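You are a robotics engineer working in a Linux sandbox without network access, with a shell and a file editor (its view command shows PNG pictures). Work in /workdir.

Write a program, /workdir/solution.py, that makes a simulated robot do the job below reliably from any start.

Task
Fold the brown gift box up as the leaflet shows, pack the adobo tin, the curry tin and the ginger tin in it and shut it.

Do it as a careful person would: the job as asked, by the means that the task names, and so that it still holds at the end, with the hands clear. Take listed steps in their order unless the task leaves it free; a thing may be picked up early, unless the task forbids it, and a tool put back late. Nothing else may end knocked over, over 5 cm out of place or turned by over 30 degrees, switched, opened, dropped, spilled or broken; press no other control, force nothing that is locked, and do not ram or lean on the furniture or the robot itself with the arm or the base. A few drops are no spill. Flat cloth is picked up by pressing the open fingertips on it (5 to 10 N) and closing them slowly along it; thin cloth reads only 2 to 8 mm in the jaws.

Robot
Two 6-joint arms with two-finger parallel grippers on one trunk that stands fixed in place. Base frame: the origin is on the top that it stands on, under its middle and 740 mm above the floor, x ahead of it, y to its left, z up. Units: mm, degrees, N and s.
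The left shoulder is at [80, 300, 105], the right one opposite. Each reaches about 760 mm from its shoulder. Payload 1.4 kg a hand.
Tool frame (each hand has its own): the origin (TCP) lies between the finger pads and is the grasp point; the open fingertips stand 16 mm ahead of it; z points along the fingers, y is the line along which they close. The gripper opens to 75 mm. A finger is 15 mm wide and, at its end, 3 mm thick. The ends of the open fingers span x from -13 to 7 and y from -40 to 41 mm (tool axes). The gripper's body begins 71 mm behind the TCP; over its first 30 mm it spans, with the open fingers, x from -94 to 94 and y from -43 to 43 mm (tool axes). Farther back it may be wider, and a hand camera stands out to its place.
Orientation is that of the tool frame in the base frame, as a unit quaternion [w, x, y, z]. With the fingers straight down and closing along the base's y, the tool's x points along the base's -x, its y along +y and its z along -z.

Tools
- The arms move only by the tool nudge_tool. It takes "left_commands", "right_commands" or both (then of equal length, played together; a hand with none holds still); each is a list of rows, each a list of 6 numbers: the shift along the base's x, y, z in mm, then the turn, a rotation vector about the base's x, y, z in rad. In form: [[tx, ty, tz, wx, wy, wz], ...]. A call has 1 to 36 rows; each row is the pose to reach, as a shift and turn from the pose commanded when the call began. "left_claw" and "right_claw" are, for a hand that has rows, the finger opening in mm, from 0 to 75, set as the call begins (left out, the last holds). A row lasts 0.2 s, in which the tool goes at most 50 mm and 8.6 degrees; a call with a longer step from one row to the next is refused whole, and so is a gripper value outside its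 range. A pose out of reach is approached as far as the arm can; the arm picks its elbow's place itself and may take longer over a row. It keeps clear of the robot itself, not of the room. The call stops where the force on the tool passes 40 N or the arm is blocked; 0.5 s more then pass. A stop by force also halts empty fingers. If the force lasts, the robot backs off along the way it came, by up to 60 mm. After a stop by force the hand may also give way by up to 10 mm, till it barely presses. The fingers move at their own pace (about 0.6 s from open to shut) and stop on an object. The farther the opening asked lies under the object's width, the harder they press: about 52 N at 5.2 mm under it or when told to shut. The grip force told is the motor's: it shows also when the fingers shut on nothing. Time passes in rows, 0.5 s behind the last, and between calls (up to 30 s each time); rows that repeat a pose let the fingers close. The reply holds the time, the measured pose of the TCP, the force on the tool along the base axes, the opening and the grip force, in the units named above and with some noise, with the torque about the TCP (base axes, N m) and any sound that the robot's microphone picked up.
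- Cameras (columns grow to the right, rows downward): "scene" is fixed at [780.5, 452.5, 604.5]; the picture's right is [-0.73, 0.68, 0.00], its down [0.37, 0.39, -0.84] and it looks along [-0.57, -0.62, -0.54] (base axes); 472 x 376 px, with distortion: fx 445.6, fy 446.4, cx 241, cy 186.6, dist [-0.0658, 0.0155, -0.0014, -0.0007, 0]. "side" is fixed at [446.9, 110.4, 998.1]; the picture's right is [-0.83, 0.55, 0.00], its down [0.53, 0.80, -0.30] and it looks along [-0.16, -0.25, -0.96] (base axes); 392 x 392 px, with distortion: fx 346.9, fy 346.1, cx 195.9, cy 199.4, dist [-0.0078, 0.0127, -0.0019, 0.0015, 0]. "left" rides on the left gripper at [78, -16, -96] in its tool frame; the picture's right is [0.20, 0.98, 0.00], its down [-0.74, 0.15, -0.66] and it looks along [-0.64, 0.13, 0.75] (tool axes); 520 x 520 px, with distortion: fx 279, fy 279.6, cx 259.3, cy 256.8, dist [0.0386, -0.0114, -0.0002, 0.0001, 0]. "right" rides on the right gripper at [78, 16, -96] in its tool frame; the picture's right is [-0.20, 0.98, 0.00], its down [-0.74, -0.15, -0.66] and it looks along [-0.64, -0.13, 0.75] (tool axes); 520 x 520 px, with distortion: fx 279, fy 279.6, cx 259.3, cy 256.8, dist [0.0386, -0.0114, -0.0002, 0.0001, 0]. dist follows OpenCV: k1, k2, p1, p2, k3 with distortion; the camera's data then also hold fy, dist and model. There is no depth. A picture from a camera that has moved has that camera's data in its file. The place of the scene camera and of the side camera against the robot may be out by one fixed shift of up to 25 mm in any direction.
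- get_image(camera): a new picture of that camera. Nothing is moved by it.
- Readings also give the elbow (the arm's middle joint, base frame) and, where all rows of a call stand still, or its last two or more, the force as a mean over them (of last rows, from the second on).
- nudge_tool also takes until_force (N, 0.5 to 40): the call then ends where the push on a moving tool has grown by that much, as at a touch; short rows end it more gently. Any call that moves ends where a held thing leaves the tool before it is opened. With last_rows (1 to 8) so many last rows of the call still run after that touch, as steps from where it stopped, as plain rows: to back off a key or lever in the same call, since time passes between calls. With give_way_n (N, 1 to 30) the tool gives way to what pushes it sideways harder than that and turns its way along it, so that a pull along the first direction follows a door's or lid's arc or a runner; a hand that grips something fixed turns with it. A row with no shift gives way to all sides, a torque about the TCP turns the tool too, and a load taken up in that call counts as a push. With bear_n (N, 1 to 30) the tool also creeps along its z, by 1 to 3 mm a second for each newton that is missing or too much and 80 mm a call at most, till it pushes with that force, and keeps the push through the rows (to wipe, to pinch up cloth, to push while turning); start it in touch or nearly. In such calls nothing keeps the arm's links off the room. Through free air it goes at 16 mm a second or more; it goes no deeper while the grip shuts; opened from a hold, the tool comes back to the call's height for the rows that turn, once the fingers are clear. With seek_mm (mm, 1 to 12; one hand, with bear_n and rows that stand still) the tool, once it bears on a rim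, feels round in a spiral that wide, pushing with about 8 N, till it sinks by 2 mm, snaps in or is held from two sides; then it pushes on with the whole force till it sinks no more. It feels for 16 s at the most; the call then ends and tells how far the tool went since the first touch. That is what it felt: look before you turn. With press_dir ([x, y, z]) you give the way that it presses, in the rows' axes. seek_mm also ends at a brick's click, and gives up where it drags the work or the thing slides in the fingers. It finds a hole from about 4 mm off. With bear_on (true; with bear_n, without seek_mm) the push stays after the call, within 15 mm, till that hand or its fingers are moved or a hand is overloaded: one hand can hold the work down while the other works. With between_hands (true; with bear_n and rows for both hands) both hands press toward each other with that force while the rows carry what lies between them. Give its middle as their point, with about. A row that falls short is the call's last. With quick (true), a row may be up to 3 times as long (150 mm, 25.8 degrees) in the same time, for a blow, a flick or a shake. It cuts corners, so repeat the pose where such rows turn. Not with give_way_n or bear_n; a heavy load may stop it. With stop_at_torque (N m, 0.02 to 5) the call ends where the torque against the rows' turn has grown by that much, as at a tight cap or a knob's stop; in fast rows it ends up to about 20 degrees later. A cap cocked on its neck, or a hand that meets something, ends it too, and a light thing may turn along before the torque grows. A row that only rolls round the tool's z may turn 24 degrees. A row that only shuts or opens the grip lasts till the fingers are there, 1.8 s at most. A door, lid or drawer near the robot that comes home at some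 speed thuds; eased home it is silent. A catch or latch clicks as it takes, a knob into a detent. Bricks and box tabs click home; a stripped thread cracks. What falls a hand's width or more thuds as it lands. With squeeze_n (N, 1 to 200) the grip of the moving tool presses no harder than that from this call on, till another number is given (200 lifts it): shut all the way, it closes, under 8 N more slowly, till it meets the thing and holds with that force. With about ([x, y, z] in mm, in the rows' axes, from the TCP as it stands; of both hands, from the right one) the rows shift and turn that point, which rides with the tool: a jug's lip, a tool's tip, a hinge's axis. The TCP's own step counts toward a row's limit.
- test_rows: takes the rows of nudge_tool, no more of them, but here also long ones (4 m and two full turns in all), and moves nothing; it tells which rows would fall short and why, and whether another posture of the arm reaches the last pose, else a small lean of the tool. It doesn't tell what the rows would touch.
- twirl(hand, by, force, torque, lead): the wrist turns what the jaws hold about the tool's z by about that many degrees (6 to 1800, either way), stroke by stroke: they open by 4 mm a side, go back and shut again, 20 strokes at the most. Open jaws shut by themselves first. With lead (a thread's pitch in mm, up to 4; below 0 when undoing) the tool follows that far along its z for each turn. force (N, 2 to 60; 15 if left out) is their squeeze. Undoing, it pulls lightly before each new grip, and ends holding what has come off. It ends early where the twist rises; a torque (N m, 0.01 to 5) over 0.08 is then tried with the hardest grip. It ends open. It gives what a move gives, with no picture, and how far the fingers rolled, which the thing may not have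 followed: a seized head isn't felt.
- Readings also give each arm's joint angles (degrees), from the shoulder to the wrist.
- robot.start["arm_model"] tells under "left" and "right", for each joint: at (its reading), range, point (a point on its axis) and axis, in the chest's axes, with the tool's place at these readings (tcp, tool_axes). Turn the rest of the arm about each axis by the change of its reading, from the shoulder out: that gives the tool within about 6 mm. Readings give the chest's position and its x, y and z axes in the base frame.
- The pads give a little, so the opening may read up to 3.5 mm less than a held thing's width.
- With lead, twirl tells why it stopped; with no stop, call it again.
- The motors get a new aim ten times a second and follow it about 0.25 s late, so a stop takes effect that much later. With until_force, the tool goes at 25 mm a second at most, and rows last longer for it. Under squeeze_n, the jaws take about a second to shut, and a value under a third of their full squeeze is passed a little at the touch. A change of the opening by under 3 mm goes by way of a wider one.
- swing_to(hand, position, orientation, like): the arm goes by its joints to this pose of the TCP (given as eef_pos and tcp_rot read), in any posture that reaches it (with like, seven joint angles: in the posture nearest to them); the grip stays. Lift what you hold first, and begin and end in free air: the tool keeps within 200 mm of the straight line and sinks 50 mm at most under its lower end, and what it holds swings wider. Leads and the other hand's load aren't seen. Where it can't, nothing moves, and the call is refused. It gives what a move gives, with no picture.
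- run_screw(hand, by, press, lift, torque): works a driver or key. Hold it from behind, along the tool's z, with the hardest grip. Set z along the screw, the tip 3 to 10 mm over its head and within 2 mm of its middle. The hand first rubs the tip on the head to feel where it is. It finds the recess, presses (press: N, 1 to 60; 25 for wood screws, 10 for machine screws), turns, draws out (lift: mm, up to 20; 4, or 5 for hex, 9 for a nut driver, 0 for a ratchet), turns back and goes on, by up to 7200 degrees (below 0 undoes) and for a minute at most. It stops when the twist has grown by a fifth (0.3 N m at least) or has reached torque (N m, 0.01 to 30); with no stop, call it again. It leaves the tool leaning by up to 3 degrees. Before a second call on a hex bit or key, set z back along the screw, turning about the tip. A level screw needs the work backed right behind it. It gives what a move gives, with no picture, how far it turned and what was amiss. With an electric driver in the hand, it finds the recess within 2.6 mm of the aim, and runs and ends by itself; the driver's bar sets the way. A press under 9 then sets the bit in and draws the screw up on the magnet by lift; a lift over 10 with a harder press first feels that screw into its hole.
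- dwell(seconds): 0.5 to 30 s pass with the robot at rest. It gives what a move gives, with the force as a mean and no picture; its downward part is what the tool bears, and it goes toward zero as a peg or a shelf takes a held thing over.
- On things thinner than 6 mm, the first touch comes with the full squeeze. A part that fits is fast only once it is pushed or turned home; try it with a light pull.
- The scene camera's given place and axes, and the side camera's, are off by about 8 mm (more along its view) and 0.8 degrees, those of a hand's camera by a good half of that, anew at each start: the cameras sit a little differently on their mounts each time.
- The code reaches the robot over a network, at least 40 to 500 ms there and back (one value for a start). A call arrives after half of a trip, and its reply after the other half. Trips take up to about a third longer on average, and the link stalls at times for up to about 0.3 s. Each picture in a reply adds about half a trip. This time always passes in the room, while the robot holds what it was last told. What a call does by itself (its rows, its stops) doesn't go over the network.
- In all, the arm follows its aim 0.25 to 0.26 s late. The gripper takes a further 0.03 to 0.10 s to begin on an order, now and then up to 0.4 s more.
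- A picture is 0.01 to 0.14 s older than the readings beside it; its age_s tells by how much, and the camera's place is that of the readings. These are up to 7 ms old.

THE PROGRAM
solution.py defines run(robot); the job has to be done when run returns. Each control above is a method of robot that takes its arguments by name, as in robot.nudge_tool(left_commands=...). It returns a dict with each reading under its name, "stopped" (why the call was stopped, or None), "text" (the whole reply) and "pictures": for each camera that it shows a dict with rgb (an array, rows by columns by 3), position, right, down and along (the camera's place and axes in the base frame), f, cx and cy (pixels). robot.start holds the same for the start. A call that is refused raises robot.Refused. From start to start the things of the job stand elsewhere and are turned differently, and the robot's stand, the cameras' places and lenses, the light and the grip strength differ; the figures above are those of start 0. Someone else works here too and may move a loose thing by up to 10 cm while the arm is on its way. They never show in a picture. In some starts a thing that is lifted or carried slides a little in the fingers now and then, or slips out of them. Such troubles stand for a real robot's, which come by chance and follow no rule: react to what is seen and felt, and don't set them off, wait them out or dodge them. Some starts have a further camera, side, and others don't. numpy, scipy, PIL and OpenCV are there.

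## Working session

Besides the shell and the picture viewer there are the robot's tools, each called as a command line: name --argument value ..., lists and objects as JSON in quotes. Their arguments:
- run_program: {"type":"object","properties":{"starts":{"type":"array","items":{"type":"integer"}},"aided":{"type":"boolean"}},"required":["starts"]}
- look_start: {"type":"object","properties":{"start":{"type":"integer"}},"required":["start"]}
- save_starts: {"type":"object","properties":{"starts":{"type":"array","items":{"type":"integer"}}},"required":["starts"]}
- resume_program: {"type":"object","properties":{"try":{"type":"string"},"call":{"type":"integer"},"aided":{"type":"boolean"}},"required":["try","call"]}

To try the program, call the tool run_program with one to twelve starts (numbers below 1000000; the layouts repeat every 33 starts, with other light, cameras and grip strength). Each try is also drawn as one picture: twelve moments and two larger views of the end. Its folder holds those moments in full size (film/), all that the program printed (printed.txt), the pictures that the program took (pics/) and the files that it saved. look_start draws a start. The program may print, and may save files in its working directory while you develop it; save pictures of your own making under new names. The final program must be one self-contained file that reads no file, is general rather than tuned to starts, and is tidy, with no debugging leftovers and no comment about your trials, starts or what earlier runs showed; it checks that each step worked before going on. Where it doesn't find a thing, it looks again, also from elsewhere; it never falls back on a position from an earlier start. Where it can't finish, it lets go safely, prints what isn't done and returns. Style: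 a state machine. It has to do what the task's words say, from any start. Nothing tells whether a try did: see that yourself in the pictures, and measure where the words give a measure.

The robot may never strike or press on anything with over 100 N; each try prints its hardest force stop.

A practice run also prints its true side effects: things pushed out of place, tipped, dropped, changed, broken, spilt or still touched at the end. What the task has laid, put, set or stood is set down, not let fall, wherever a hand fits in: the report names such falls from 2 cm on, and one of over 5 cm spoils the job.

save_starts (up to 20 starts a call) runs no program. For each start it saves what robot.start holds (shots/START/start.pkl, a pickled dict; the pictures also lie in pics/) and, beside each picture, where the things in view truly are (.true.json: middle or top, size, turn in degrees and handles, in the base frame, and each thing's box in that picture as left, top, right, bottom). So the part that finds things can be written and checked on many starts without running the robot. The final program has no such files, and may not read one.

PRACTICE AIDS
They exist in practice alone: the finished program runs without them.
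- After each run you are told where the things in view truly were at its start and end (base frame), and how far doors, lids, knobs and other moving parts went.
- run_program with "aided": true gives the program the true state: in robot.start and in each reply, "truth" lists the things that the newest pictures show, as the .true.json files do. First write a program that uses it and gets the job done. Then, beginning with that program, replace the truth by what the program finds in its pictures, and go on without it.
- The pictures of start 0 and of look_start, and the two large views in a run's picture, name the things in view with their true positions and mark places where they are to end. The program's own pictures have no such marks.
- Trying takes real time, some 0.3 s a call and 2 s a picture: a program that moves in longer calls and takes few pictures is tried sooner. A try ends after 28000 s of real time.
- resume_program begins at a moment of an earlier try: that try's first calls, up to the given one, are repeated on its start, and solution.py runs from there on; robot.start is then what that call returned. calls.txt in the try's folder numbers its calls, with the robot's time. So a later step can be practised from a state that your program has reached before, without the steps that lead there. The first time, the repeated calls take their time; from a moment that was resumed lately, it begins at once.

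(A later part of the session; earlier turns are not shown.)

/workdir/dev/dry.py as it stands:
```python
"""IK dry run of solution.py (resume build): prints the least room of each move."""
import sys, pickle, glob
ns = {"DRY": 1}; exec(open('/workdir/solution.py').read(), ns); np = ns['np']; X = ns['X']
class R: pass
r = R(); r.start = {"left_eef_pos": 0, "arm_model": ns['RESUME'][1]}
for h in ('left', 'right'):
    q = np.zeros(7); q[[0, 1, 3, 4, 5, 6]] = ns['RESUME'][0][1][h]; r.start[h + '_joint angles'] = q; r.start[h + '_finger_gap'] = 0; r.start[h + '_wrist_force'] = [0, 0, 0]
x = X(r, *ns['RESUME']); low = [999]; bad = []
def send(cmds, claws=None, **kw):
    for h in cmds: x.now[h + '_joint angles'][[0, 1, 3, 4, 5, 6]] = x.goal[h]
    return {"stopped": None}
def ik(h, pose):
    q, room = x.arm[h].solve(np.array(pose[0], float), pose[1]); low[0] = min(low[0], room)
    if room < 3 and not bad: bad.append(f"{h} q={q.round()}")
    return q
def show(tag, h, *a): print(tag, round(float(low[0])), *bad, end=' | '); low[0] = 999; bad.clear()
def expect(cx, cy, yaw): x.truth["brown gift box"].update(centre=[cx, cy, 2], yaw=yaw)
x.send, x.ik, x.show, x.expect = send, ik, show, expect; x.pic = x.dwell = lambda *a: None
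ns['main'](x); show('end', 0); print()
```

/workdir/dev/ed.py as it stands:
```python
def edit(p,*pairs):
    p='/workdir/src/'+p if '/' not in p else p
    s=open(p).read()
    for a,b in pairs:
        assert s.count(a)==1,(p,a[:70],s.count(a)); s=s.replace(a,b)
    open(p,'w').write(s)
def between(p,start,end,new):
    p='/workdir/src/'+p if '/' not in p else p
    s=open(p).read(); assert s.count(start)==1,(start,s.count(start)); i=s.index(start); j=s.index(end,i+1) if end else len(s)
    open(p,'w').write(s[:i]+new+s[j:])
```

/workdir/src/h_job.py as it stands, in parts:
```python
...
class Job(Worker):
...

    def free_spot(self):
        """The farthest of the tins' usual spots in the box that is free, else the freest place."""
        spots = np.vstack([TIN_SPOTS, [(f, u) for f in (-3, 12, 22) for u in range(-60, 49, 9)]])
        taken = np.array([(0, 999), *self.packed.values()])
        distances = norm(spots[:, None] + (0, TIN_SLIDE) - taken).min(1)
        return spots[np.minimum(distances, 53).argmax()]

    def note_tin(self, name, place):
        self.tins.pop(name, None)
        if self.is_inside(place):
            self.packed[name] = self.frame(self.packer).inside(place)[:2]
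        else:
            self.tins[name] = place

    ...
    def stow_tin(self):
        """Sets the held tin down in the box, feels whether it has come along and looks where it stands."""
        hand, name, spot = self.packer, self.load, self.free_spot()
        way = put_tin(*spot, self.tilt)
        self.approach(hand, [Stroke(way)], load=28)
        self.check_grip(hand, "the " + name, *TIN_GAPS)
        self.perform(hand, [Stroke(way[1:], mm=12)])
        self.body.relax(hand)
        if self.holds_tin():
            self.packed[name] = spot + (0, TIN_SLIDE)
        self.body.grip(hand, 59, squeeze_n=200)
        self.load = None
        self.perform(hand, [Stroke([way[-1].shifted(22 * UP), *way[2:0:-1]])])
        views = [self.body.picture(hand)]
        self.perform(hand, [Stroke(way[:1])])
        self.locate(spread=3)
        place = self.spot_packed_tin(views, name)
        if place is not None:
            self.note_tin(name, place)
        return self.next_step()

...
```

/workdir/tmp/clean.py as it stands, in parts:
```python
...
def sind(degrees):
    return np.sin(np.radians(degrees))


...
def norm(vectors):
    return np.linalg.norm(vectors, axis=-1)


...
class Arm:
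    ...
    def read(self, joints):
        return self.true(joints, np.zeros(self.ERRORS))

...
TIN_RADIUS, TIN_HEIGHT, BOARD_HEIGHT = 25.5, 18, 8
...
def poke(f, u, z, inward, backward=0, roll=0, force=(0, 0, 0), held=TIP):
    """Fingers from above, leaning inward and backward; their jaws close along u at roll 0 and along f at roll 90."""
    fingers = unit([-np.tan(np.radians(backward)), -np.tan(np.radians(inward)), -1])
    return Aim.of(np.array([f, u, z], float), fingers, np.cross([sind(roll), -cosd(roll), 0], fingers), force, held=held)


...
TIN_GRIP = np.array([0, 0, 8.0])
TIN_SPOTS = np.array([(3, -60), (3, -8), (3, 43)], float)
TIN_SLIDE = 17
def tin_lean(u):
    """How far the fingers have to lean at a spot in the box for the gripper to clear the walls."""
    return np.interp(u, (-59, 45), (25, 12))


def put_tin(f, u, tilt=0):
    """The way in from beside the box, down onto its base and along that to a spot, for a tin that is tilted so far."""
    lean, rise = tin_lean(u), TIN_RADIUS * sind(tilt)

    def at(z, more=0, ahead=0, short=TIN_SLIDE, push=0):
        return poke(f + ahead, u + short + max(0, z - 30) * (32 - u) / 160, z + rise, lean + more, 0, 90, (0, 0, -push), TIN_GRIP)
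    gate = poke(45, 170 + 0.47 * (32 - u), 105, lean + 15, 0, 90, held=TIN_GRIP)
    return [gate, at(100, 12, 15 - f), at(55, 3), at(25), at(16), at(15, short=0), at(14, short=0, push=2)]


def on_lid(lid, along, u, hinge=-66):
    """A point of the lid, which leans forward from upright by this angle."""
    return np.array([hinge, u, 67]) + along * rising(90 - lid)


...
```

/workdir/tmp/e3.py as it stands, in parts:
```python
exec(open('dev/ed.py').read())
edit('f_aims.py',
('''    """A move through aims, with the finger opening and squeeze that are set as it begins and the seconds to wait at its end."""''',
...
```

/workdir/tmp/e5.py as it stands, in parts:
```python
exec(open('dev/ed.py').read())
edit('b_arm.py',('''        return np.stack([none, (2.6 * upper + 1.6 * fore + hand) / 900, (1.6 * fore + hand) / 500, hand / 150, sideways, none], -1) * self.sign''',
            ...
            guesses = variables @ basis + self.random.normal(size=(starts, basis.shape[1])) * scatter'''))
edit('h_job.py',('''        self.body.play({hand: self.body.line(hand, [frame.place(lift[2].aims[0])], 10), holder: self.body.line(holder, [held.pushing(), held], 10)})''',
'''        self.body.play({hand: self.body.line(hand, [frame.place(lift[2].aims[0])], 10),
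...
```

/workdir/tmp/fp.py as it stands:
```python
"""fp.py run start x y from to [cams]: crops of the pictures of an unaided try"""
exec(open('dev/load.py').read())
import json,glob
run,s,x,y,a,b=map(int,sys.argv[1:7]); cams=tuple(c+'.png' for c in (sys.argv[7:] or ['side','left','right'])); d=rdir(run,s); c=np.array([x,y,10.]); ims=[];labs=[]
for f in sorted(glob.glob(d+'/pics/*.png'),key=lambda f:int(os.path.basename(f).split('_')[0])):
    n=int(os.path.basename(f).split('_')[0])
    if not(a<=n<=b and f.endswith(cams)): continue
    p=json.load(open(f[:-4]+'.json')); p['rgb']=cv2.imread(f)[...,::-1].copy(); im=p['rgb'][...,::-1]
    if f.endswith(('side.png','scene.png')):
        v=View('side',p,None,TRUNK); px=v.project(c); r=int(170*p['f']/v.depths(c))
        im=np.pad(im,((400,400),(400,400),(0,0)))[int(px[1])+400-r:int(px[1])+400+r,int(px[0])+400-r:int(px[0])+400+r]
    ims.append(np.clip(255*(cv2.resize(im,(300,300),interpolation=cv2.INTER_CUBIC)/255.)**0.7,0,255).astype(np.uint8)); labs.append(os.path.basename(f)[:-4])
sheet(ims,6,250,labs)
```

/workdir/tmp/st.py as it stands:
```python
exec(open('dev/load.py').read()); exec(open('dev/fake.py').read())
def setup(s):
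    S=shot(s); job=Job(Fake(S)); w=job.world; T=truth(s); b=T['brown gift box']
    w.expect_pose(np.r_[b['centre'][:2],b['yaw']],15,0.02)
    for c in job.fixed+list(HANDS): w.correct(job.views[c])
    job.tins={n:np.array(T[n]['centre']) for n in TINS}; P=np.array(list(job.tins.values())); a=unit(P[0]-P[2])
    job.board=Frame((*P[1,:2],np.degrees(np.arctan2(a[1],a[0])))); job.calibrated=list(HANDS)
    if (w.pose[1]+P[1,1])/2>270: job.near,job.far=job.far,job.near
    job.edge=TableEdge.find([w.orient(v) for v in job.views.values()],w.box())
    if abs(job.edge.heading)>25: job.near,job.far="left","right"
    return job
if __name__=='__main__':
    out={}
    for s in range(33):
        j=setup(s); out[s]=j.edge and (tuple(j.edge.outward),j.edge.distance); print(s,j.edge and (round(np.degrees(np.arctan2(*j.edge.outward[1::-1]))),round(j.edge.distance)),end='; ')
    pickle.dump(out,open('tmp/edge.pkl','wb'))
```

View /workdir/tmp/a.png

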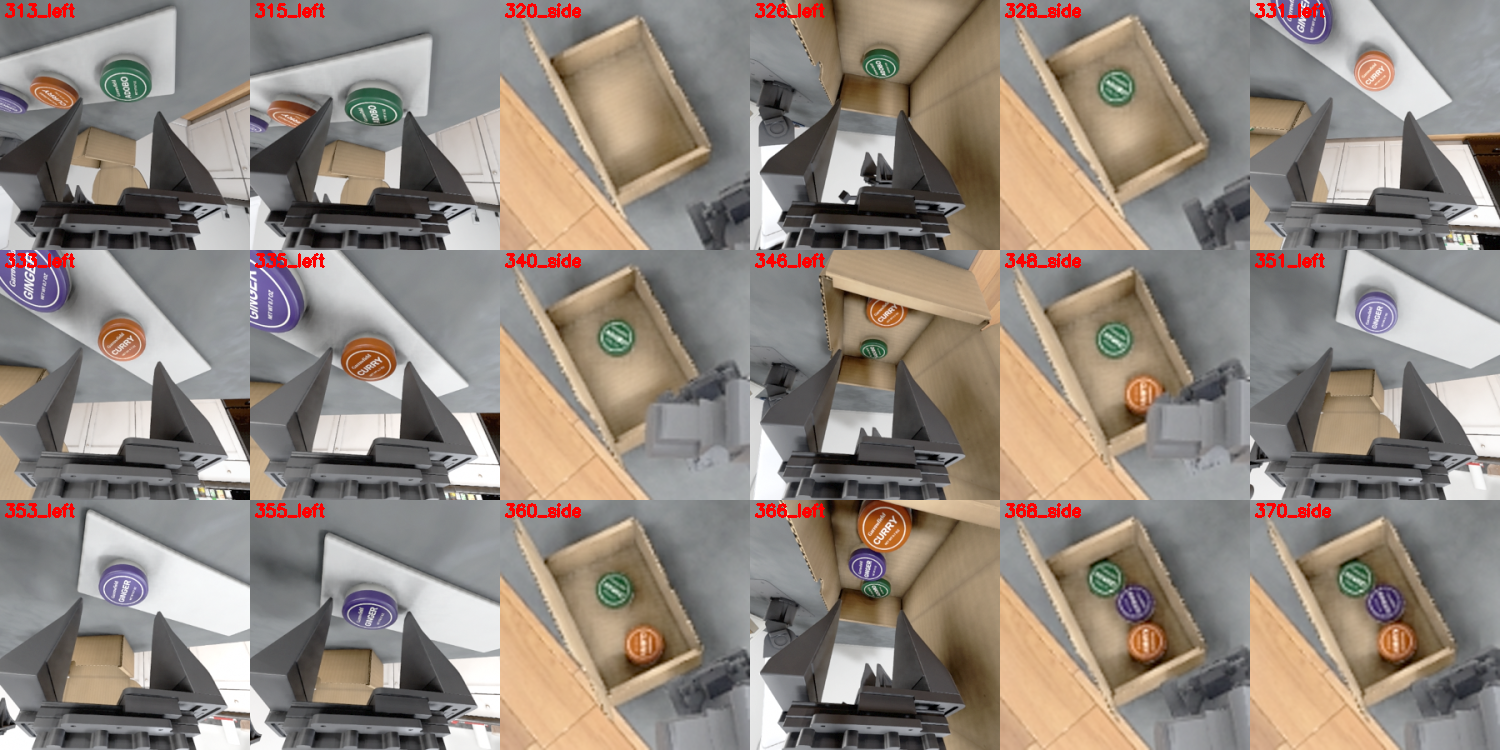

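```bash
cd /workdir && cat > tmp/e6.py <<'EOF'
exec(open('dev/ed.py').read())
between('f_aims.py','def put_tin(','def on_lid(','''def put_tin(f, u, slide=TIN_SLIDE, tilt=0):
    """The way in from beside the box, down to just over its base and along that to a spot, for a tin that is tilted so far."""
    lean, rise = tin_lean(u), TIN_RADIUS * sind(tilt)

    def at(z, more=0, ahead=0, short=slide, push=0):
        return poke(f + ahead, u + short + max(0, z - 30) * (32 - u) / 160, z + rise, lean + more, 0, 90, (0, 0, -push), TIN_GRIP)
    gate = poke(45, 170 + 0.47 * (32 - u), 105, lean + 15, 0, 90, held=TIN_GRIP)
    return [gate, at(100, 12, 15 - f), at(55, 3), at(28), at(max(16, 22 - rise)), at(max(16, 20 - rise), short=0),
            at(14, short=0, push=2)]


''')
between('h_job.py','    def free_spot(self):','    def note_tin(','''    def free_spot(self):
        """The next tin's spot in the box and how far it slides to it, pushing the others on, from a free place behind them."""
        usual = TIN_SPOTS[len(self.packed)]
        landings = np.array([(f, u) for f in (-3, 3, 12, 22) for u in range(-52, 63, 3)], float)
        room = norm(landings[:, None] - np.array([(0, 999), *self.packed.values()])).min(1)
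        f, u = landings[(np.minimum(room, 56) - norm((landings - usual - (0, TIN_SLIDE)) * (4, 1)) / 20).argmax()]
        return f, min(u, usual[1]), max(0, u - usual[1])

''')
edit('h_job.py',
('''        hand, name, spot = self.packer, self.load, self.free_spot()
        way = put_tin(*spot, self.tilt)
''','''        hand, name, (f, u, slide) = self.packer, self.load, self.free_spot()
        way = put_tin(f, u, slide, self.tilt)
'''),
('self.packed[name] = spot + (0, TIN_SLIDE)','self.packed[name] = np.array([f, u + slide])'))
EOF
python3 tmp/e6.py; sed -n '/^def put_tin/,/^def wing_aim/p' src/f_aims.py | tail -9; cat src/*.py > tmp/clean.py; python3 - <<'EOF'
g={}; exec(open('/workdir/tmp/clean.py').read(),g); import numpy as np
class J: pass
for P in ([],[(4,-58)],[(4,-48)],[(4,-43)],[(11,-32)],[(0,-10)],[(0,40)],[(4,-55),(3,-4)],[(4,-55),(3,2)],[(4,-45),(3,7)],[(4,-45),(3,15)],[(4,-55),(3,45)]):
    j=J(); j.packed=dict(enumerate(map(np.array,P))); print(P,np.array(g['Job'].free_spot(j)))
EOF
python3 tmp/fp.py 102 109 370 -115 440 505 side left right
```

```text
            at(14, short=0, push=2)]


def on_lid(lid, along, u, hinge=-66):
    """A point of the lid, which leans forward from upright by this angle."""
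    return np.array([hinge, u, 67]) + along * rising(90 - lid)


def wing_aim(wing, lid, slant, along=80, depth=30, push=0):
[] [  3. -60.  17.]
[(4, -58)] [ 3. -8. 16.]
[(4, -48)] [ 3. -8. 16.]
[(4, -43)] [ 3. -8. 22.]
[(11, -32)] [ 3. -8. 34.]
[(0, -10)] [ 3. -8. 55.]
[(0, 40)] [  3. -16.   0.]
[(4, -55), (3, -4)] [ 3. 43. 16.]
[(4, -55), (3, 2)] [ 3. 43. 16.]
[(4, -45), (3, 7)] [ 3. 43. 19.]
[(4, -45), (3, 15)] [ 3. 43. 19.]
[(4, -55), (3, 45)] [22. -4.  0.]
```

View /workdir/tmp/a.png

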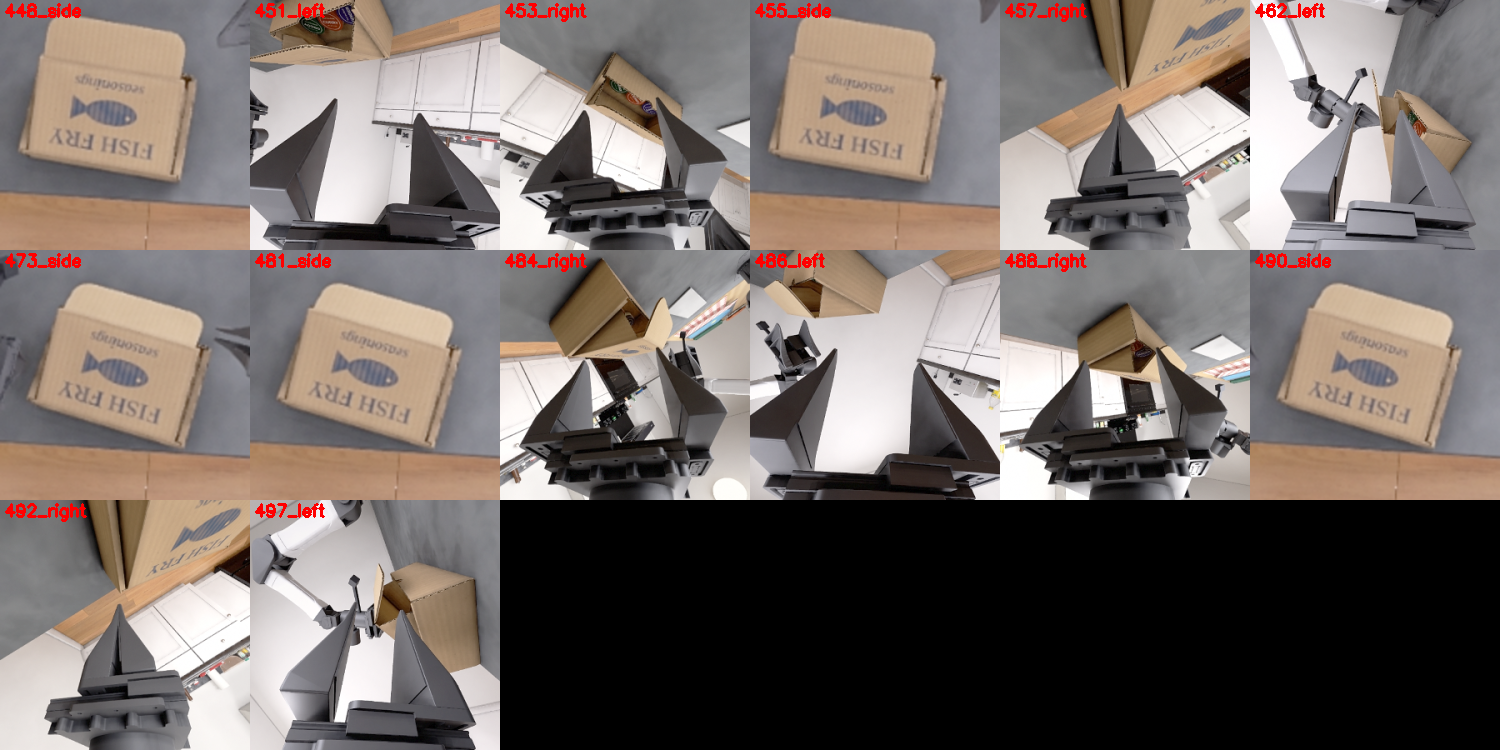

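```bash
cd /workdir && cat src/*.py > solution.py && cp -r src bak/src_0305 && cp solution.py bak/clean_0305.py && timeout 200 python3 tmp/dry.py 7 2>&1 | tail -5
```

```text
Traceback (most recent call last):
  File "/workdir/tmp/dry.py", line 27, in <module>
    j=setup(s); j.camera_side=SIDE[j.near]; j.state='drag_to_edge'; t=time.time(); ROOMS=[]; LEAN={}
                              ~~~~^^^^^^^^
KeyError: None
```

```bash
cd /workdir && sed -i 's/j=setup(s); j.camera_side=SIDE\[j.near\]/j=setup(s); j.near=j.near or "right"; j.far=OTHER[j.near]; j.camera_side=SIDE[j.near]/' tmp/dry.py && timeout 250 python3 tmp/dry.py 7 2>&1 | tail -5; cmp solution.py bak/clean_0305.py && echo clean
```

```text
7 press_lid the shut box is not in sight [] side8 tuck8 tuck8 {}
clean
```

run_program --starts '[112,113,114,115,116,117,118,119,120,121,122,123]'

```text
start 112: the program ran to its end; ended at 959 s after 437 calls; force stops 1, the hardest at 40 N; side effects: none; picture: runs/103_start112/film.png
truly, at the start (base frame, mm): brown gift box middle [227.0, -177.0, 2.0], turned 102.0 degrees; adobo tin middle [202.0, 234.0, 17.0], turned -157.0 degrees; brown gift box inside top [223.0, -177.0, 3.0], turned 102.0 degrees; curry tin middle [248.0, 159.0, 17.0], turned -148.0 degrees; ginger tin middle [294.0, 84.0, 17.0], turned -139.0 degrees; brown gift box left front ear middle [346.0, -284.0, 2.0], turned to -0.0 degrees (shut 90.0, open 0.0); brown gift box left outer wall middle [254.0, -310.0, 2.0], turned to 0.0 degrees (shut 90.0, open 0.0); brown gift box left wall top middle [261.0, -345.0, 2.0], turned to 0.0 degrees (shut 90.0, open 0.0); brown gift box front wall middle [321.0, -157.0, 2.0], turned to 0.0 degrees (shut 90.0, open 0.0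); brown gift box left inner wall middle [268.0, -380.0, 2.0], turned to 0.0 degrees (shut 90.0, open 0.0); white tin board middle [248.0, 159.0, 4.0], turned -148.0 degrees; brown gift box left back ear middle [159.0, -322.0, 2.0], turned to 0.0 degrees (shut 90.0, open 0.0); brown gift box right front ear middle [294.0, -32.0, 2.0], turned to -0.0 degrees (shut 90.0, open 0.0); brown gift box back wall middle [132.0, -196.0, 2.0], turned to -0.0 degrees (shut 90.0, open 0.0); brown gift box right outer wall middle [200.0, -43.0, 2.0], turned to 0.0 degrees (shut 90.0, open 0.0); brown gift box left lid wing middle [62.0, -329.0, 2.0], turned to 0.0 degrees (shut 90.0, open 0.0)
truly, at the end (base frame, mm): brown gift box middle [370.0, -122.0, 2.0], turned -93.0 degrees; white tin board middle [240.0, 160.0, 4.0], turned -150.0 degrees; brown gift box right wall top middle [364.0, -222.0, 66.0], turned to 91.1 degrees (shut 90.0, open 0.0); brown gift box right outer wall middle [364.0, -226.0, 34.0], turned to 89.6 degrees (shut 90.0, open 0.0); brown gift box right inner wall middle [364.0, -219.0, 34.0], turned to 88.2 degrees (shut 90.0, open 0.0); brown gift box lid middle [373.0, -123.0, 64.0], turned to 93.9 degrees (shut 90.0, open 0.0); brown gift box front wall middle [303.0, -119.0, 34.0], turned to 84.7 degrees (shut 90.0, open 0.0); brown gift box tuck flap middle [310.0, -119.0, 33.0], turned to 85.2 degrees (shut 90.0, open 0.0); brown gift box left front ear middle [337.0, -20.0, 35.0], turned to 89.5 degrees (shut 90.0, open 0.0); brown gift box left wall top middle [375.0, -22.0, 67.0], turned to 90.5 degrees (shut 90.0, open 0.0); brown gift box left outer wall middle [375.0, -19.0, 34.0], turned to 89.6 degrees (shut 90.0, open 0.0); brown gift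 box back wall middle [434.0, -126.0, 34.0], turned to 88.2 degrees (shut 90.0, open 0.0); brown gift box left lid wing middle [378.0, -30.0, 40.0], turned to 89.1 degrees (shut 90.0, open 0.0)
truly, parts that move: brown gift box left front ear turns from 90 (shut) to 0 (open) degrees: -0 at the start, -0 to 156.4 on the way, 89.5 at the end; brown gift box left outer wall turns from 90 (shut) to 0 (open) degrees: 0 at the start, -0.7 to 90.4 on the way, 89.6 at the end; brown gift box left wall top turns from 90 (shut) to 0 (open) degrees: 0 at the start, 0 to 98.1 on the way, 90.5 at the end; brown gift box front wall turns from 90 (shut) to 0 (open) degrees: 0 at the start, -3.7 to 93.8 on the way, 84.7 at the end; brown gift box left inner wall turns from 90 (shut) to 0 (open) degrees: 0 at the start, 0 to 111 on the way, 88.9 at the end; brown gift box left back ear turns from 90 (shut) to 0 (open) degrees: 0 at the start, -42.8 to 156.3 on the way, 89.6 at the end; brown gift box right front ear turns from 90 (shut) to 0 (open) degrees: -0 at the start, -0 to 152.6 on the way, 89.5 at the end; brown gift box back wall turns from 90 (shut) to 0 (open) degrees: -0 at the start, -0.6 to 95.1 on the way, 88.2 at the end
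turn_round: stopped in row 3 (right hand): the force on the tool passed its limit at 40 N (the readings are from after the stop); the commanded pose is now the measured one

start 113: the program ran to its end; ended at 956 s after 429 calls; force stops 0; side effects: none; picture: runs/103_start113/film.png
truly, at the start (base frame, mm): brown gift box middle [340.0, 182.0, 2.0], turned 88.0 degrees; adobo tin middle [51.0, 529.0, 17.0], turned -72.0 degrees; brown gift box inside top [336.0, 182.0, 3.0], turned 88.0 degrees; curry tin middle [130.0, 569.0, 17.0], turned -63.0 degrees; ginger tin middle [208.0, 609.0, 17.0], turned -54.0 degrees; brown gift box right front ear middle [441.0, 307.0, 2.0], turned to -0.0 degrees (shut 90.0, open 0.0); brown gift box right outer wall middle [346.0, 318.0, 2.0], turned to 0.0 degrees (shut 90.0, open 0.0); brown gift box right wall top middle [347.0, 354.0, 2.0], turned to 0.0 degrees (shut 90.0, open 0.0); brown gift box right inner wall middle [349.0, 389.0, 2.0], turned to 0.0 degrees (shut 90.0, open 0.0); brown gift box front wall middle [436.0, 178.0, 2.0], turned to 0.0 degrees (shut 90.0, open 0.0); brown gift box right back ear middle [250.0, 314.0, 2.0], turned to 0.0 degrees (shut 90.0, open 0.0); brown gift box back wall middle [244.0, 186.0, 2.0], turned to -0.0 degrees (shut 90.0, open 0.0); brown gift box right lid wing middle [153.0, 306.0, 2.0], turned to 0.0 degrees (shut 90.0, open 0.0); brown gift box left front ear middle [430.0, 50.0, 2.0], turned to -0.0 degrees (shut 90.0, open 0.0); brown gift box left outer wall middle [335.0, 46.0, 2.0], turned to 0.0 degrees (shut 90.0, open 0.0); brown gift box lid middle [149.0, 190.0, 2.0], turned to 0.0 degrees (shut 90.0, open 0.0)
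truly, at the end (base frame, mm): brown gift box middle [398.0, 95.0, 2.0], turned -92.0 degrees; white tin board middle [130.0, 569.0, 4.0], turned -63.0 degrees; brown gift box left front ear middle [363.0, 197.0, 35.0], turned to 89.5 degrees (shut 90.0, open 0.0); brown gift box left wall top middle [401.0, 196.0, 67.0], turned to 88.0 degrees (shut 90.0, open 0.0); brown gift box left outer wall middle [401.0, 199.0, 34.0], turned to 89.5 degrees (shut 90.0, open 0.0); brown gift box left inner wall middle [401.0, 192.0, 35.0], turned to 91.4 degrees (shut 90.0, open 0.0); brown gift box left lid wing middle [406.0, 188.0, 40.0], turned to 89.1 degrees (shut 90.0, open 0.0); brown gift box right wall top middle [395.0, -5.0, 67.0], turned to 86.8 degrees (shut 90.0, open 0.0); brown gift box right front ear middle [357.0, -3.0, 35.0], turned to 89.5 degrees (shut 90.0, open 0.0); brown gift box right outer wall middle [395.0, -8.0, 34.0], turned to 89.5 degrees (shut 90.0, open 0.0); brown gift box right inner wall middle [395.0, -1.0, 35.0], turned to 92.5 degrees (shut 90.0, open 0.0); brown gift box front wall middle [331.0, 97.0, 34.0], turned to 84.4 degrees (shut 90.0, open 0.0); brown gift box tuck flap middle [339.0, 97.0, 33.0], turned to 83.6 degrees (shut 90.0, open 0.0); brown gift box lid middle [403.0, 95.0, 64.0], turned to 95.4 degrees (shut 90.0, open 0.0); brown gift box back wall middle [464.0, 94.0, 34.0], turned to 86.7 degrees (shut 90.0, open 0.0)
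truly, parts that move: brown gift box right front ear turns from 90 (shut) to 0 (open) degrees: -0 at the start, -0 to 155.8 on the way, 89.5 at the end; brown gift box right outer wall turns from 90 (shut) to 0 (open) degrees: 0 at the start, -1.1 to 90.5 on the way, 89.5 at the end; brown gift box right wall top turns from 90 (shut) to 0 (open) degrees: 0 at the start, 0 to 98.7 on the way, 86.8 at the end; brown gift box right inner wall turns from 90 (shut) to 0 (open) degrees: 0 at the start, 0 to 111.6 on the way, 92.5 at the end; brown gift box front wall turns from 90 (shut) to 0 (open) degrees: 0 at the start, -4.7 to 93.2 on the way, 84.4 at the end; brown gift box right back ear turns from 90 (shut) to 0 (open) degrees: 0 at the start, -28 to 155.3 on the way, 89.6 at the end; brown gift box back wall turns from 90 (shut) to 0 (open) degrees: -0 at the start, -1.3 to 92.1 on the way, 86.7 at the end; brown gift box right lid wing turns from 90 (shut) to 0 (open) degrees: 0 at the start, -0.9 to 97.1 on the way, 89.1 at the end

start 114: the program ran to its end; ended at 1677 s after 715 calls; force stops 0; side effects: none; picture: runs/103_start114/film.png
truly, at the start (base frame, mm): brown gift box middle [215.0, -47.0, 2.0], turned 18.0 degrees; adobo tin middle [445.0, 263.0, 17.0], turned 71.0 degrees; brown gift box inside top [214.0, -43.0, 3.0], turned 18.0 degrees; curry tin middle [358.0, 279.0, 17.0], turned 80.0 degrees; ginger tin middle [272.0, 295.0, 17.0], turned 89.0 degrees; white tin board middle [358.0, 279.0, 4.0], turned 80.0 degrees; brown gift box right lid wing middle [266.0, 173.0, 2.0], turned to 0.0 degrees (shut 90.0, open 0.0); brown gift box right front ear middle [367.0, -97.0, 2.0], turned to -0.0 degrees (shut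 90.0, open 0.0); brown gift box front wall middle [245.0, -138.0, 2.0], turned to 0.0 degrees (shut 90.0, open 0.0); brown gift box right back ear middle [308.0, 84.0, 2.0], turned to 0.0 degrees (shut 90.0, open 0.0); brown gift box right inner wall middle [412.0, 18.0, 2.0], turned to 0.0 degrees (shut 90.0, open 0.0); brown gift box tuck flap middle [127.0, 222.0, 2.0], turned to -0.0 degrees (shut 90.0, open 0.0); brown gift box right wall top middle [379.0, 7.0, 2.0], turned to 0.0 degrees (shut 90.0, open 0.0); brown gift box lid middle [156.0, 135.0, 2.0], turned to -0.0 degrees (shut 90.0, open 0.0); brown gift box right outer wall middle [344.0, -4.0, 2.0], turned to 0.0 degrees (shut 90.0, open 0.0); brown gift box left front ear middle [122.0, -177.0, 2.0], turned to -0.0 degrees (shut 90.0, open 0.0)
truly, at the end (base frame, mm): brown gift box middle [383.0, 83.0, 2.0], turned -93.0 degrees; white tin board middle [357.0, 281.0, 4.0], turned 80.0 degrees; brown gift box left front ear middle [350.0, 185.0, 35.0], turned to 89.6 degrees (shut 90.0, open 0.0); brown gift box left wall top middle [388.0, 183.0, 67.0], turned to 87.2 degrees (shut 90.0, open 0.0); brown gift box left outer wall middle [388.0, 186.0, 34.0], turned to 89.6 degrees (shut 90.0, open 0.0); brown gift box left inner wall middle [388.0, 179.0, 35.0], turned to 92.1 degrees (shut 90.0, open 0.0); brown gift box right wall top middle [377.0, -17.0, 67.0], turned to 87.0 degrees (shut 90.0, open 0.0); brown gift box left lid wing middle [392.0, 175.0, 40.0], turned to 89.1 degrees (shut 90.0, open 0.0); brown gift box right front ear middle [339.0, -15.0, 35.0], turned to 89.5 degrees (shut 90.0, open 0.0); brown gift box right outer wall middle [377.0, -21.0, 34.0], turned to 89.5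 degrees (shut 90.0, open 0.0); brown gift box right inner wall middle [377.0, -14.0, 35.0], turned to 92.3 degrees (shut 90.0, open 0.0); brown gift box front wall middle [315.0, 86.0, 34.0], turned to 84.4 degrees (shut 90.0, open 0.0); brown gift box tuck flap middle [323.0, 86.0, 33.0], turned to 84.7 degrees (shut 90.0, open 0.0); brown gift box lid middle [387.0, 83.0, 64.0], turned to 94.5 degrees (shut 90.0, open 0.0); brown gift box back wall middle [448.0, 79.0, 34.0], turned to 87.7 degrees (shut 90.0, open 0.0)
truly, parts that move: brown gift box right lid wing turns from 90 (shut) to 0 (open) degrees: 0 at the start, -1 to 95.8 on the way, 89.1 at the end; brown gift box right front ear turns from 90 (shut) to 0 (open) degrees: -0 at the start, -0 to 148.9 on the way, 89.5 at the end; brown gift box front wall turns from 90 (shut) to 0 (open) degrees: 0 at the start, -3.4 to 95.4 on the way, 84.4 at the end; brown gift box right back ear turns from 90 (shut) to 0 (open) degrees: 0 at the start, -19.5 to 163.1 on the way, 89.5 at the end; brown gift box right inner wall turns from 90 (shut) to 0 (open) degrees: 0 at the start, 0 to 110.4 on the way, 92.3 at the end; brown gift box tuck flap turns from 90 (shut) to 0 (open) degrees: -0 at the start, -13.9 to 99.9 on the way, 84.7 at the end; brown gift box right wall top turns from 90 (shut) to 0 (open) degrees: 0 at the start, 0 to 92.3 on the way, 87 at the end; brown gift box lid turns from 90 (shut) to 0 (open) degrees: -0 at the start, -2.7 to 94.5 on the way, 94.5 at the end
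drag_to_edge: an arm fell short of its aim
drag_to_edge: an arm fell short of its aim
drag_to_edge: an arm fell short of its aim
drag_to_edge: an arm fell short of its aim
fold_ears: the place [259.  78. 103.] is out of reach
fold_ears: the crease 'left back ear' stands at only 7 degrees
fold_wings: the place [ 58.  24. 109.] is out of reach

start 115: the program ran to its end; ended at 981 s after 444 calls; force stops 0; side effects: none; picture: runs/103_start115/film.png
truly, at the start (base frame, mm): brown gift box middle [340.0, 205.0, 2.0], turned 67.0 degrees; adobo tin middle [162.0, 615.0, 17.0], turned -121.0 degrees; brown gift box inside top [336.0, 207.0, 3.0], turned 67.0 degrees; curry tin middle [244.0, 583.0, 17.0], turned -112.0 degrees; ginger tin middle [325.0, 550.0, 17.0], turned -103.0 degrees; brown gift box right outer wall middle [392.0, 331.0, 2.0], turned to 0.0 degrees (shut 90.0, open 0.0); brown gift box right wall top middle [406.0, 364.0, 2.0], turned to 0.0 degrees (shut 90.0, open 0.0); brown gift box right front ear middle [477.0, 288.0, 2.0], turned to -0.0 degrees (shut 90.0, open 0.0); brown gift box right inner wall middle [419.0, 397.0, 2.0], turned to 0.0 degrees (shut 90.0, open 0.0); brown gift box right back ear middle [301.0, 361.0, 2.0], turned to 0.0 degrees (shut 90.0, open 0.0); brown gift box front wall middle [429.0, 168.0, 2.0], turned to 0.0 degrees (shut 90.0, open 0.0); brown gift box back wall middle [251.0, 242.0, 2.0], turned to -0.0 degrees (shut 90.0, open 0.0); brown gift box right lid wing middle [207.0, 387.0, 2.0], turned to 0.0 degrees (shut 90.0, open 0.0); brown gift box lid middle [163.0, 279.0, 2.0], turned to -0.0 degrees (shut 90.0, open 0.0); brown gift box left outer wall middle [288.0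, 80.0, 2.0], turned to 0.0 degrees (shut 90.0, open 0.0); brown gift box left front ear middle [378.0, 50.0, 2.0], turned to -0.0 degrees (shut 90.0, open 0.0)
truly, at the end (base frame, mm): brown gift box middle [413.0, 89.0, 2.0], turned -92.0 degrees; white tin board middle [244.0, 583.0, 4.0], turned -112.0 degrees; brown gift box left front ear middle [379.0, 190.0, 35.0], turned to 89.5 degrees (shut 90.0, open 0.0); brown gift box left wall top middle [417.0, 189.0, 66.0], turned to 91.8 degrees (shut 90.0, open 0.0); brown gift box left outer wall middle [417.0, 193.0, 34.0], turned to 89.6 degrees (shut 90.0, open 0.0); brown gift box left inner wall middle [417.0, 185.0, 34.0], turned to 87.6 degrees (shut 90.0, open 0.0); brown gift box left lid wing middle [420.0, 181.0, 40.0], turned to 89.1 degrees (shut 90.0, open 0.0); brown gift box right front ear middle [372.0, -10.0, 35.0], turned to 89.5 degrees (shut 90.0, open 0.0); brown gift box right wall top middle [410.0, -11.0, 66.0], turned to 91.4 degrees (shut 90.0, open 0.0); brown gift box right outer wall middle [410.0, -14.0, 34.0], turned to 89.6 degrees (shut 90.0, open 0.0); brown gift box right inner wall middle [410.0, -7.0, 34.0], turned to 88.0 degrees (shut 90.0, open 0.0); brown gift box front wall middle [347.0, 91.0, 34.0], turned to 84.8 degrees (shut 90.0, open 0.0); brown gift box tuck flap middle [354.0, 91.0, 33.0], turned to 85.2 degrees (shut 90.0, open 0.0); brown gift box lid middle [417.0, 89.0, 64.0], turned to 94.0 degrees (shut 90.0, open 0.0); brown gift box back wall middle [478.0, 87.0, 34.0], turned to 88.2 degrees (shut 90.0, open 0.0)
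truly, parts that move: brown gift box right outer wall turns from 90 (shut) to 0 (open) degrees: 0 at the start, -0.2 to 90.4 on the way, 89.6 at the end; brown gift box right wall top turns from 90 (shut) to 0 (open) degrees: 0 at the start, -0.1 to 98.2 on the way, 91.4 at the end; brown gift box right front ear turns from 90 (shut) to 0 (open) degrees: -0 at the start, -0 to 150.2 on the way, 89.5 at the end; brown gift box right inner wall turns from 90 (shut) to 0 (open) degrees: 0 at the start, 0 to 108.2 on the way, 88 at the end; brown gift box right back ear turns from 90 (shut) to 0 (open) degrees: 0 at the start, -27.8 to 159.4 on the way, 89.6 at the end; brown gift box front wall turns from 90 (shut) to 0 (open) degrees: 0 at the start, -3.2 to 95.6 on the way, 84.8 at the end; brown gift box back wall turns from 90 (shut) to 0 (open) degrees: -0 at the start, -0.5 to 92.1 on the way, 88.2 at the end; brown gift box right lid wing turns from 90 (shut) to 0 (open) degrees: 0 at the start, -1.1 to 99.6 on the way, 89.1 at the end

start 116: the program ran to its end; ended at 1206 s after 509 calls; force stops 1, the hardest at 40 N; side effects: none; picture: runs/103_start116/film.png
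truly, at the start (base frame, mm): brown gift box middle [271.0, -230.0, 2.0], turned 127.0 degrees; adobo tin middle [278.0, 247.0, 17.0], turned -178.0 degrees; brown gift box inside top [267.0, -232.0, 3.0], turned 127.0 degrees; curry tin middle [295.0, 161.0, 17.0], turned -169.0 degrees; ginger tin middle [311.0, 74.0, 17.0], turned -160.0 degrees; brown gift box left front ear middle [424.0, -276.0, 2.0], turned to -0.0 degrees (shut 90.0, open 0.0); brown gift box left outer wall middle [352.0, -339.0, 2.0], turned to 0.0 degrees (shut 90.0, open 0.0); brown gift box left wall top middle [373.0, -368.0, 2.0], turned to 0.0 degrees (shut 90.0, open 0.0); brown gift box left inner wall middle [394.0, -396.0, 2.0], turned to 0.0 degrees (shut 90.0, open 0.0); brown gift box front wall middle [348.0, -172.0, 2.0], turned to 0.0 degrees (shut 90.0, open 0.0); brown gift box left back ear middle [271.0, -390.0, 2.0], turned to 0.0 degrees (shut 90.0, open 0.0); white tin board middle [295.0, 161.0, 4.0], turned -169.0 degrees; brown gift box back wall middle [193.0, -287.0, 2.0], turned to -0.0 degrees (shut 90.0, open 0.0); brown gift box left lid wing middle [185.0, -438.0, 2.0], turned to 0.0 degrees (shut 90.0, open 0.0); brown gift box right front ear middle [270.0, -70.0, 2.0], turned to -0.0 degrees (shut 90.0, open 0.0); brown gift box right outer wall middle [190.0, -121.0, 2.0], turned to 0.0 degrees (shut 90.0, open 0.0)
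truly, at the end (base frame, mm): brown gift box middle [389.0, -104.0, 2.0], turned -91.0 degrees; white tin board middle [297.0, 162.0, 4.0], turned -170.0 degrees; brown gift box right wall top middle [387.0, -205.0, 67.0], turned to 90.0 degrees (shut 90.0, open 0.0); brown gift box right outer wall middle [387.0, -208.0, 34.0], turned to 89.5 degrees (shut 90.0, open 0.0); brown gift box right inner wall middle [387.0, -201.0, 35.0], turned to 89.3 degrees (shut 90.0, open 0.0); brown gift box right lid wing middle [391.0, -197.0, 40.0], turned to 89.1 degrees (shut 90.0, open 0.0); brown gift box left front ear middle [353.0, -3.0, 35.0], turned to 89.5 degrees (shut 90.0, open 0.0); brown gift box left wall top middle [391.0, -4.0, 67.0], turned to 87.7 degrees (shut 90.0, open 0.0); brown gift box left outer wall middle [391.0, -1.0, 34.0], turned to 89.5 degrees (shut 90.0, open 0.0); brown gift box left inner wall middle [391.0, -8.0, 35.0], turned to 91.7 degrees (shut 90.0, open 0.0); brown gift box front wall middle [322.0, -103.0, 34.0], turned to 84.6 degrees (shut 90.0, open 0.0); brown gift box lid middle [393.0, -104.0, 64.0], turned to 94.4 degrees (shut 90.0, open 0.0); brown gift box back wall middle [454.0, -106.0, 34.0], turned to 87.7 degrees (shut 90.0, open 0.0)
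truly, parts that move: brown gift box left front ear turns from 90 (shut) to 0 (open) degrees: -0 at the start, -0 to 149.3 on the way, 89.5 at the end; brown gift box left outer wall turns from 90 (shut) to 0 (open) degrees: 0 at the start, -2.7 to 90.4 on the way, 89.5 at the end; brown gift box left wall top turns from 90 (shut) to 0 (open) degrees: 0 at the start, -0.1 to 98.4 on the way, 87.7 at the end; brown gift box left inner wall turns from 90 (shut) to 0 (open) degrees: 0 at the start, 0 to 110 on the way, 91.7 at the end; brown gift box front wall turns from 90 (shut) to 0 (open) degrees: 0 at the start, -3.9 to 94.7 on the way, 84.6 at the end; brown gift box left back ear turns from 90 (shut) to 0 (open) degrees: 0 at the start, -34.1 to 160.4 on the way, 89.5 at the end; brown gift box back wall turns from 90 (shut) to 0 (open) degrees: -0 at the start, -1 to 92.1 on the way, 87.7 at the end; brown gift box left lid wing turns from 90 (shut) to 0 (open) degrees: 0 at the start, -2.8 to 97 on the way, 89.1 at the end
drag_to_edge: stopped in row 7 (right hand): the force on the tool passed its limit at 40 N (the readings are from after the stop); the commanded pose is now the measured one
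stow_tin: stopped in row 25 (left hand): the held thing left the tool; the commanded pose is now the measured one
crease_lid: stopped in row 16 (left hand): the held thing left the tool; the commanded pose is now the measured one

start 117: the program ran to its end; ended at 1026 s after 431 calls; force stops 0; side effects: none; picture: runs/103_start117/film.png
truly, at the start (base frame, mm): brown gift box middle [239.0, 163.0, 2.0], turned 105.0 degrees; adobo tin middle [222.0, 677.0, 17.0], turned 151.0 degrees; brown gift box inside top [235.0, 162.0, 3.0], turned 105.0 degrees; curry tin middle [192.0, 594.0, 17.0], turned 160.0 degrees; ginger tin middle [162.0, 511.0, 17.0], turned 169.0 degrees; brown gift box right front ear middle [298.0, 311.0, 2.0], turned to -0.0 degrees (shut 90.0, open 0.0); brown gift box front wall middle [332.0, 187.0, 2.0], turned to 0.0 degrees (shut 90.0, open 0.0); brown gift box right outer wall middle [204.0, 294.0, 2.0], turned to 0.0 degrees (shut 90.0, open 0.0); brown gift box right wall top middle [195.0, 329.0, 2.0], turned to 0.0 degrees (shut 90.0, open 0.0); brown gift box right inner wall middle [186.0, 363.0, 2.0], turned to 0.0 degrees (shut 90.0, open 0.0); brown gift box left front ear middle [363.0, 62.0, 2.0], turned to -0.0 degrees (shut 90.0, open 0.0); brown gift box left inner wall middle [291.0, -38.0, 2.0], turned to 0.0 degrees (shut 90.0, open 0.0); brown gift box right back ear middle [114.0, 263.0, 2.0], turned to 0.0 degrees (shut 90.0, open 0.0); brown gift box left outer wall middle [273.0, 31.0, 2.0], turned to 0.0 degrees (shut 90.0, open 0.0); brown gift box back wall middle [145.0, 139.0, 2.0], turned to -0.0 degrees (shut 90.0, open 0.0); brown gift box left wall top middle [282.0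, -3.0, 2.0], turned to 0.0 degrees (shut 90.0, open 0.0)
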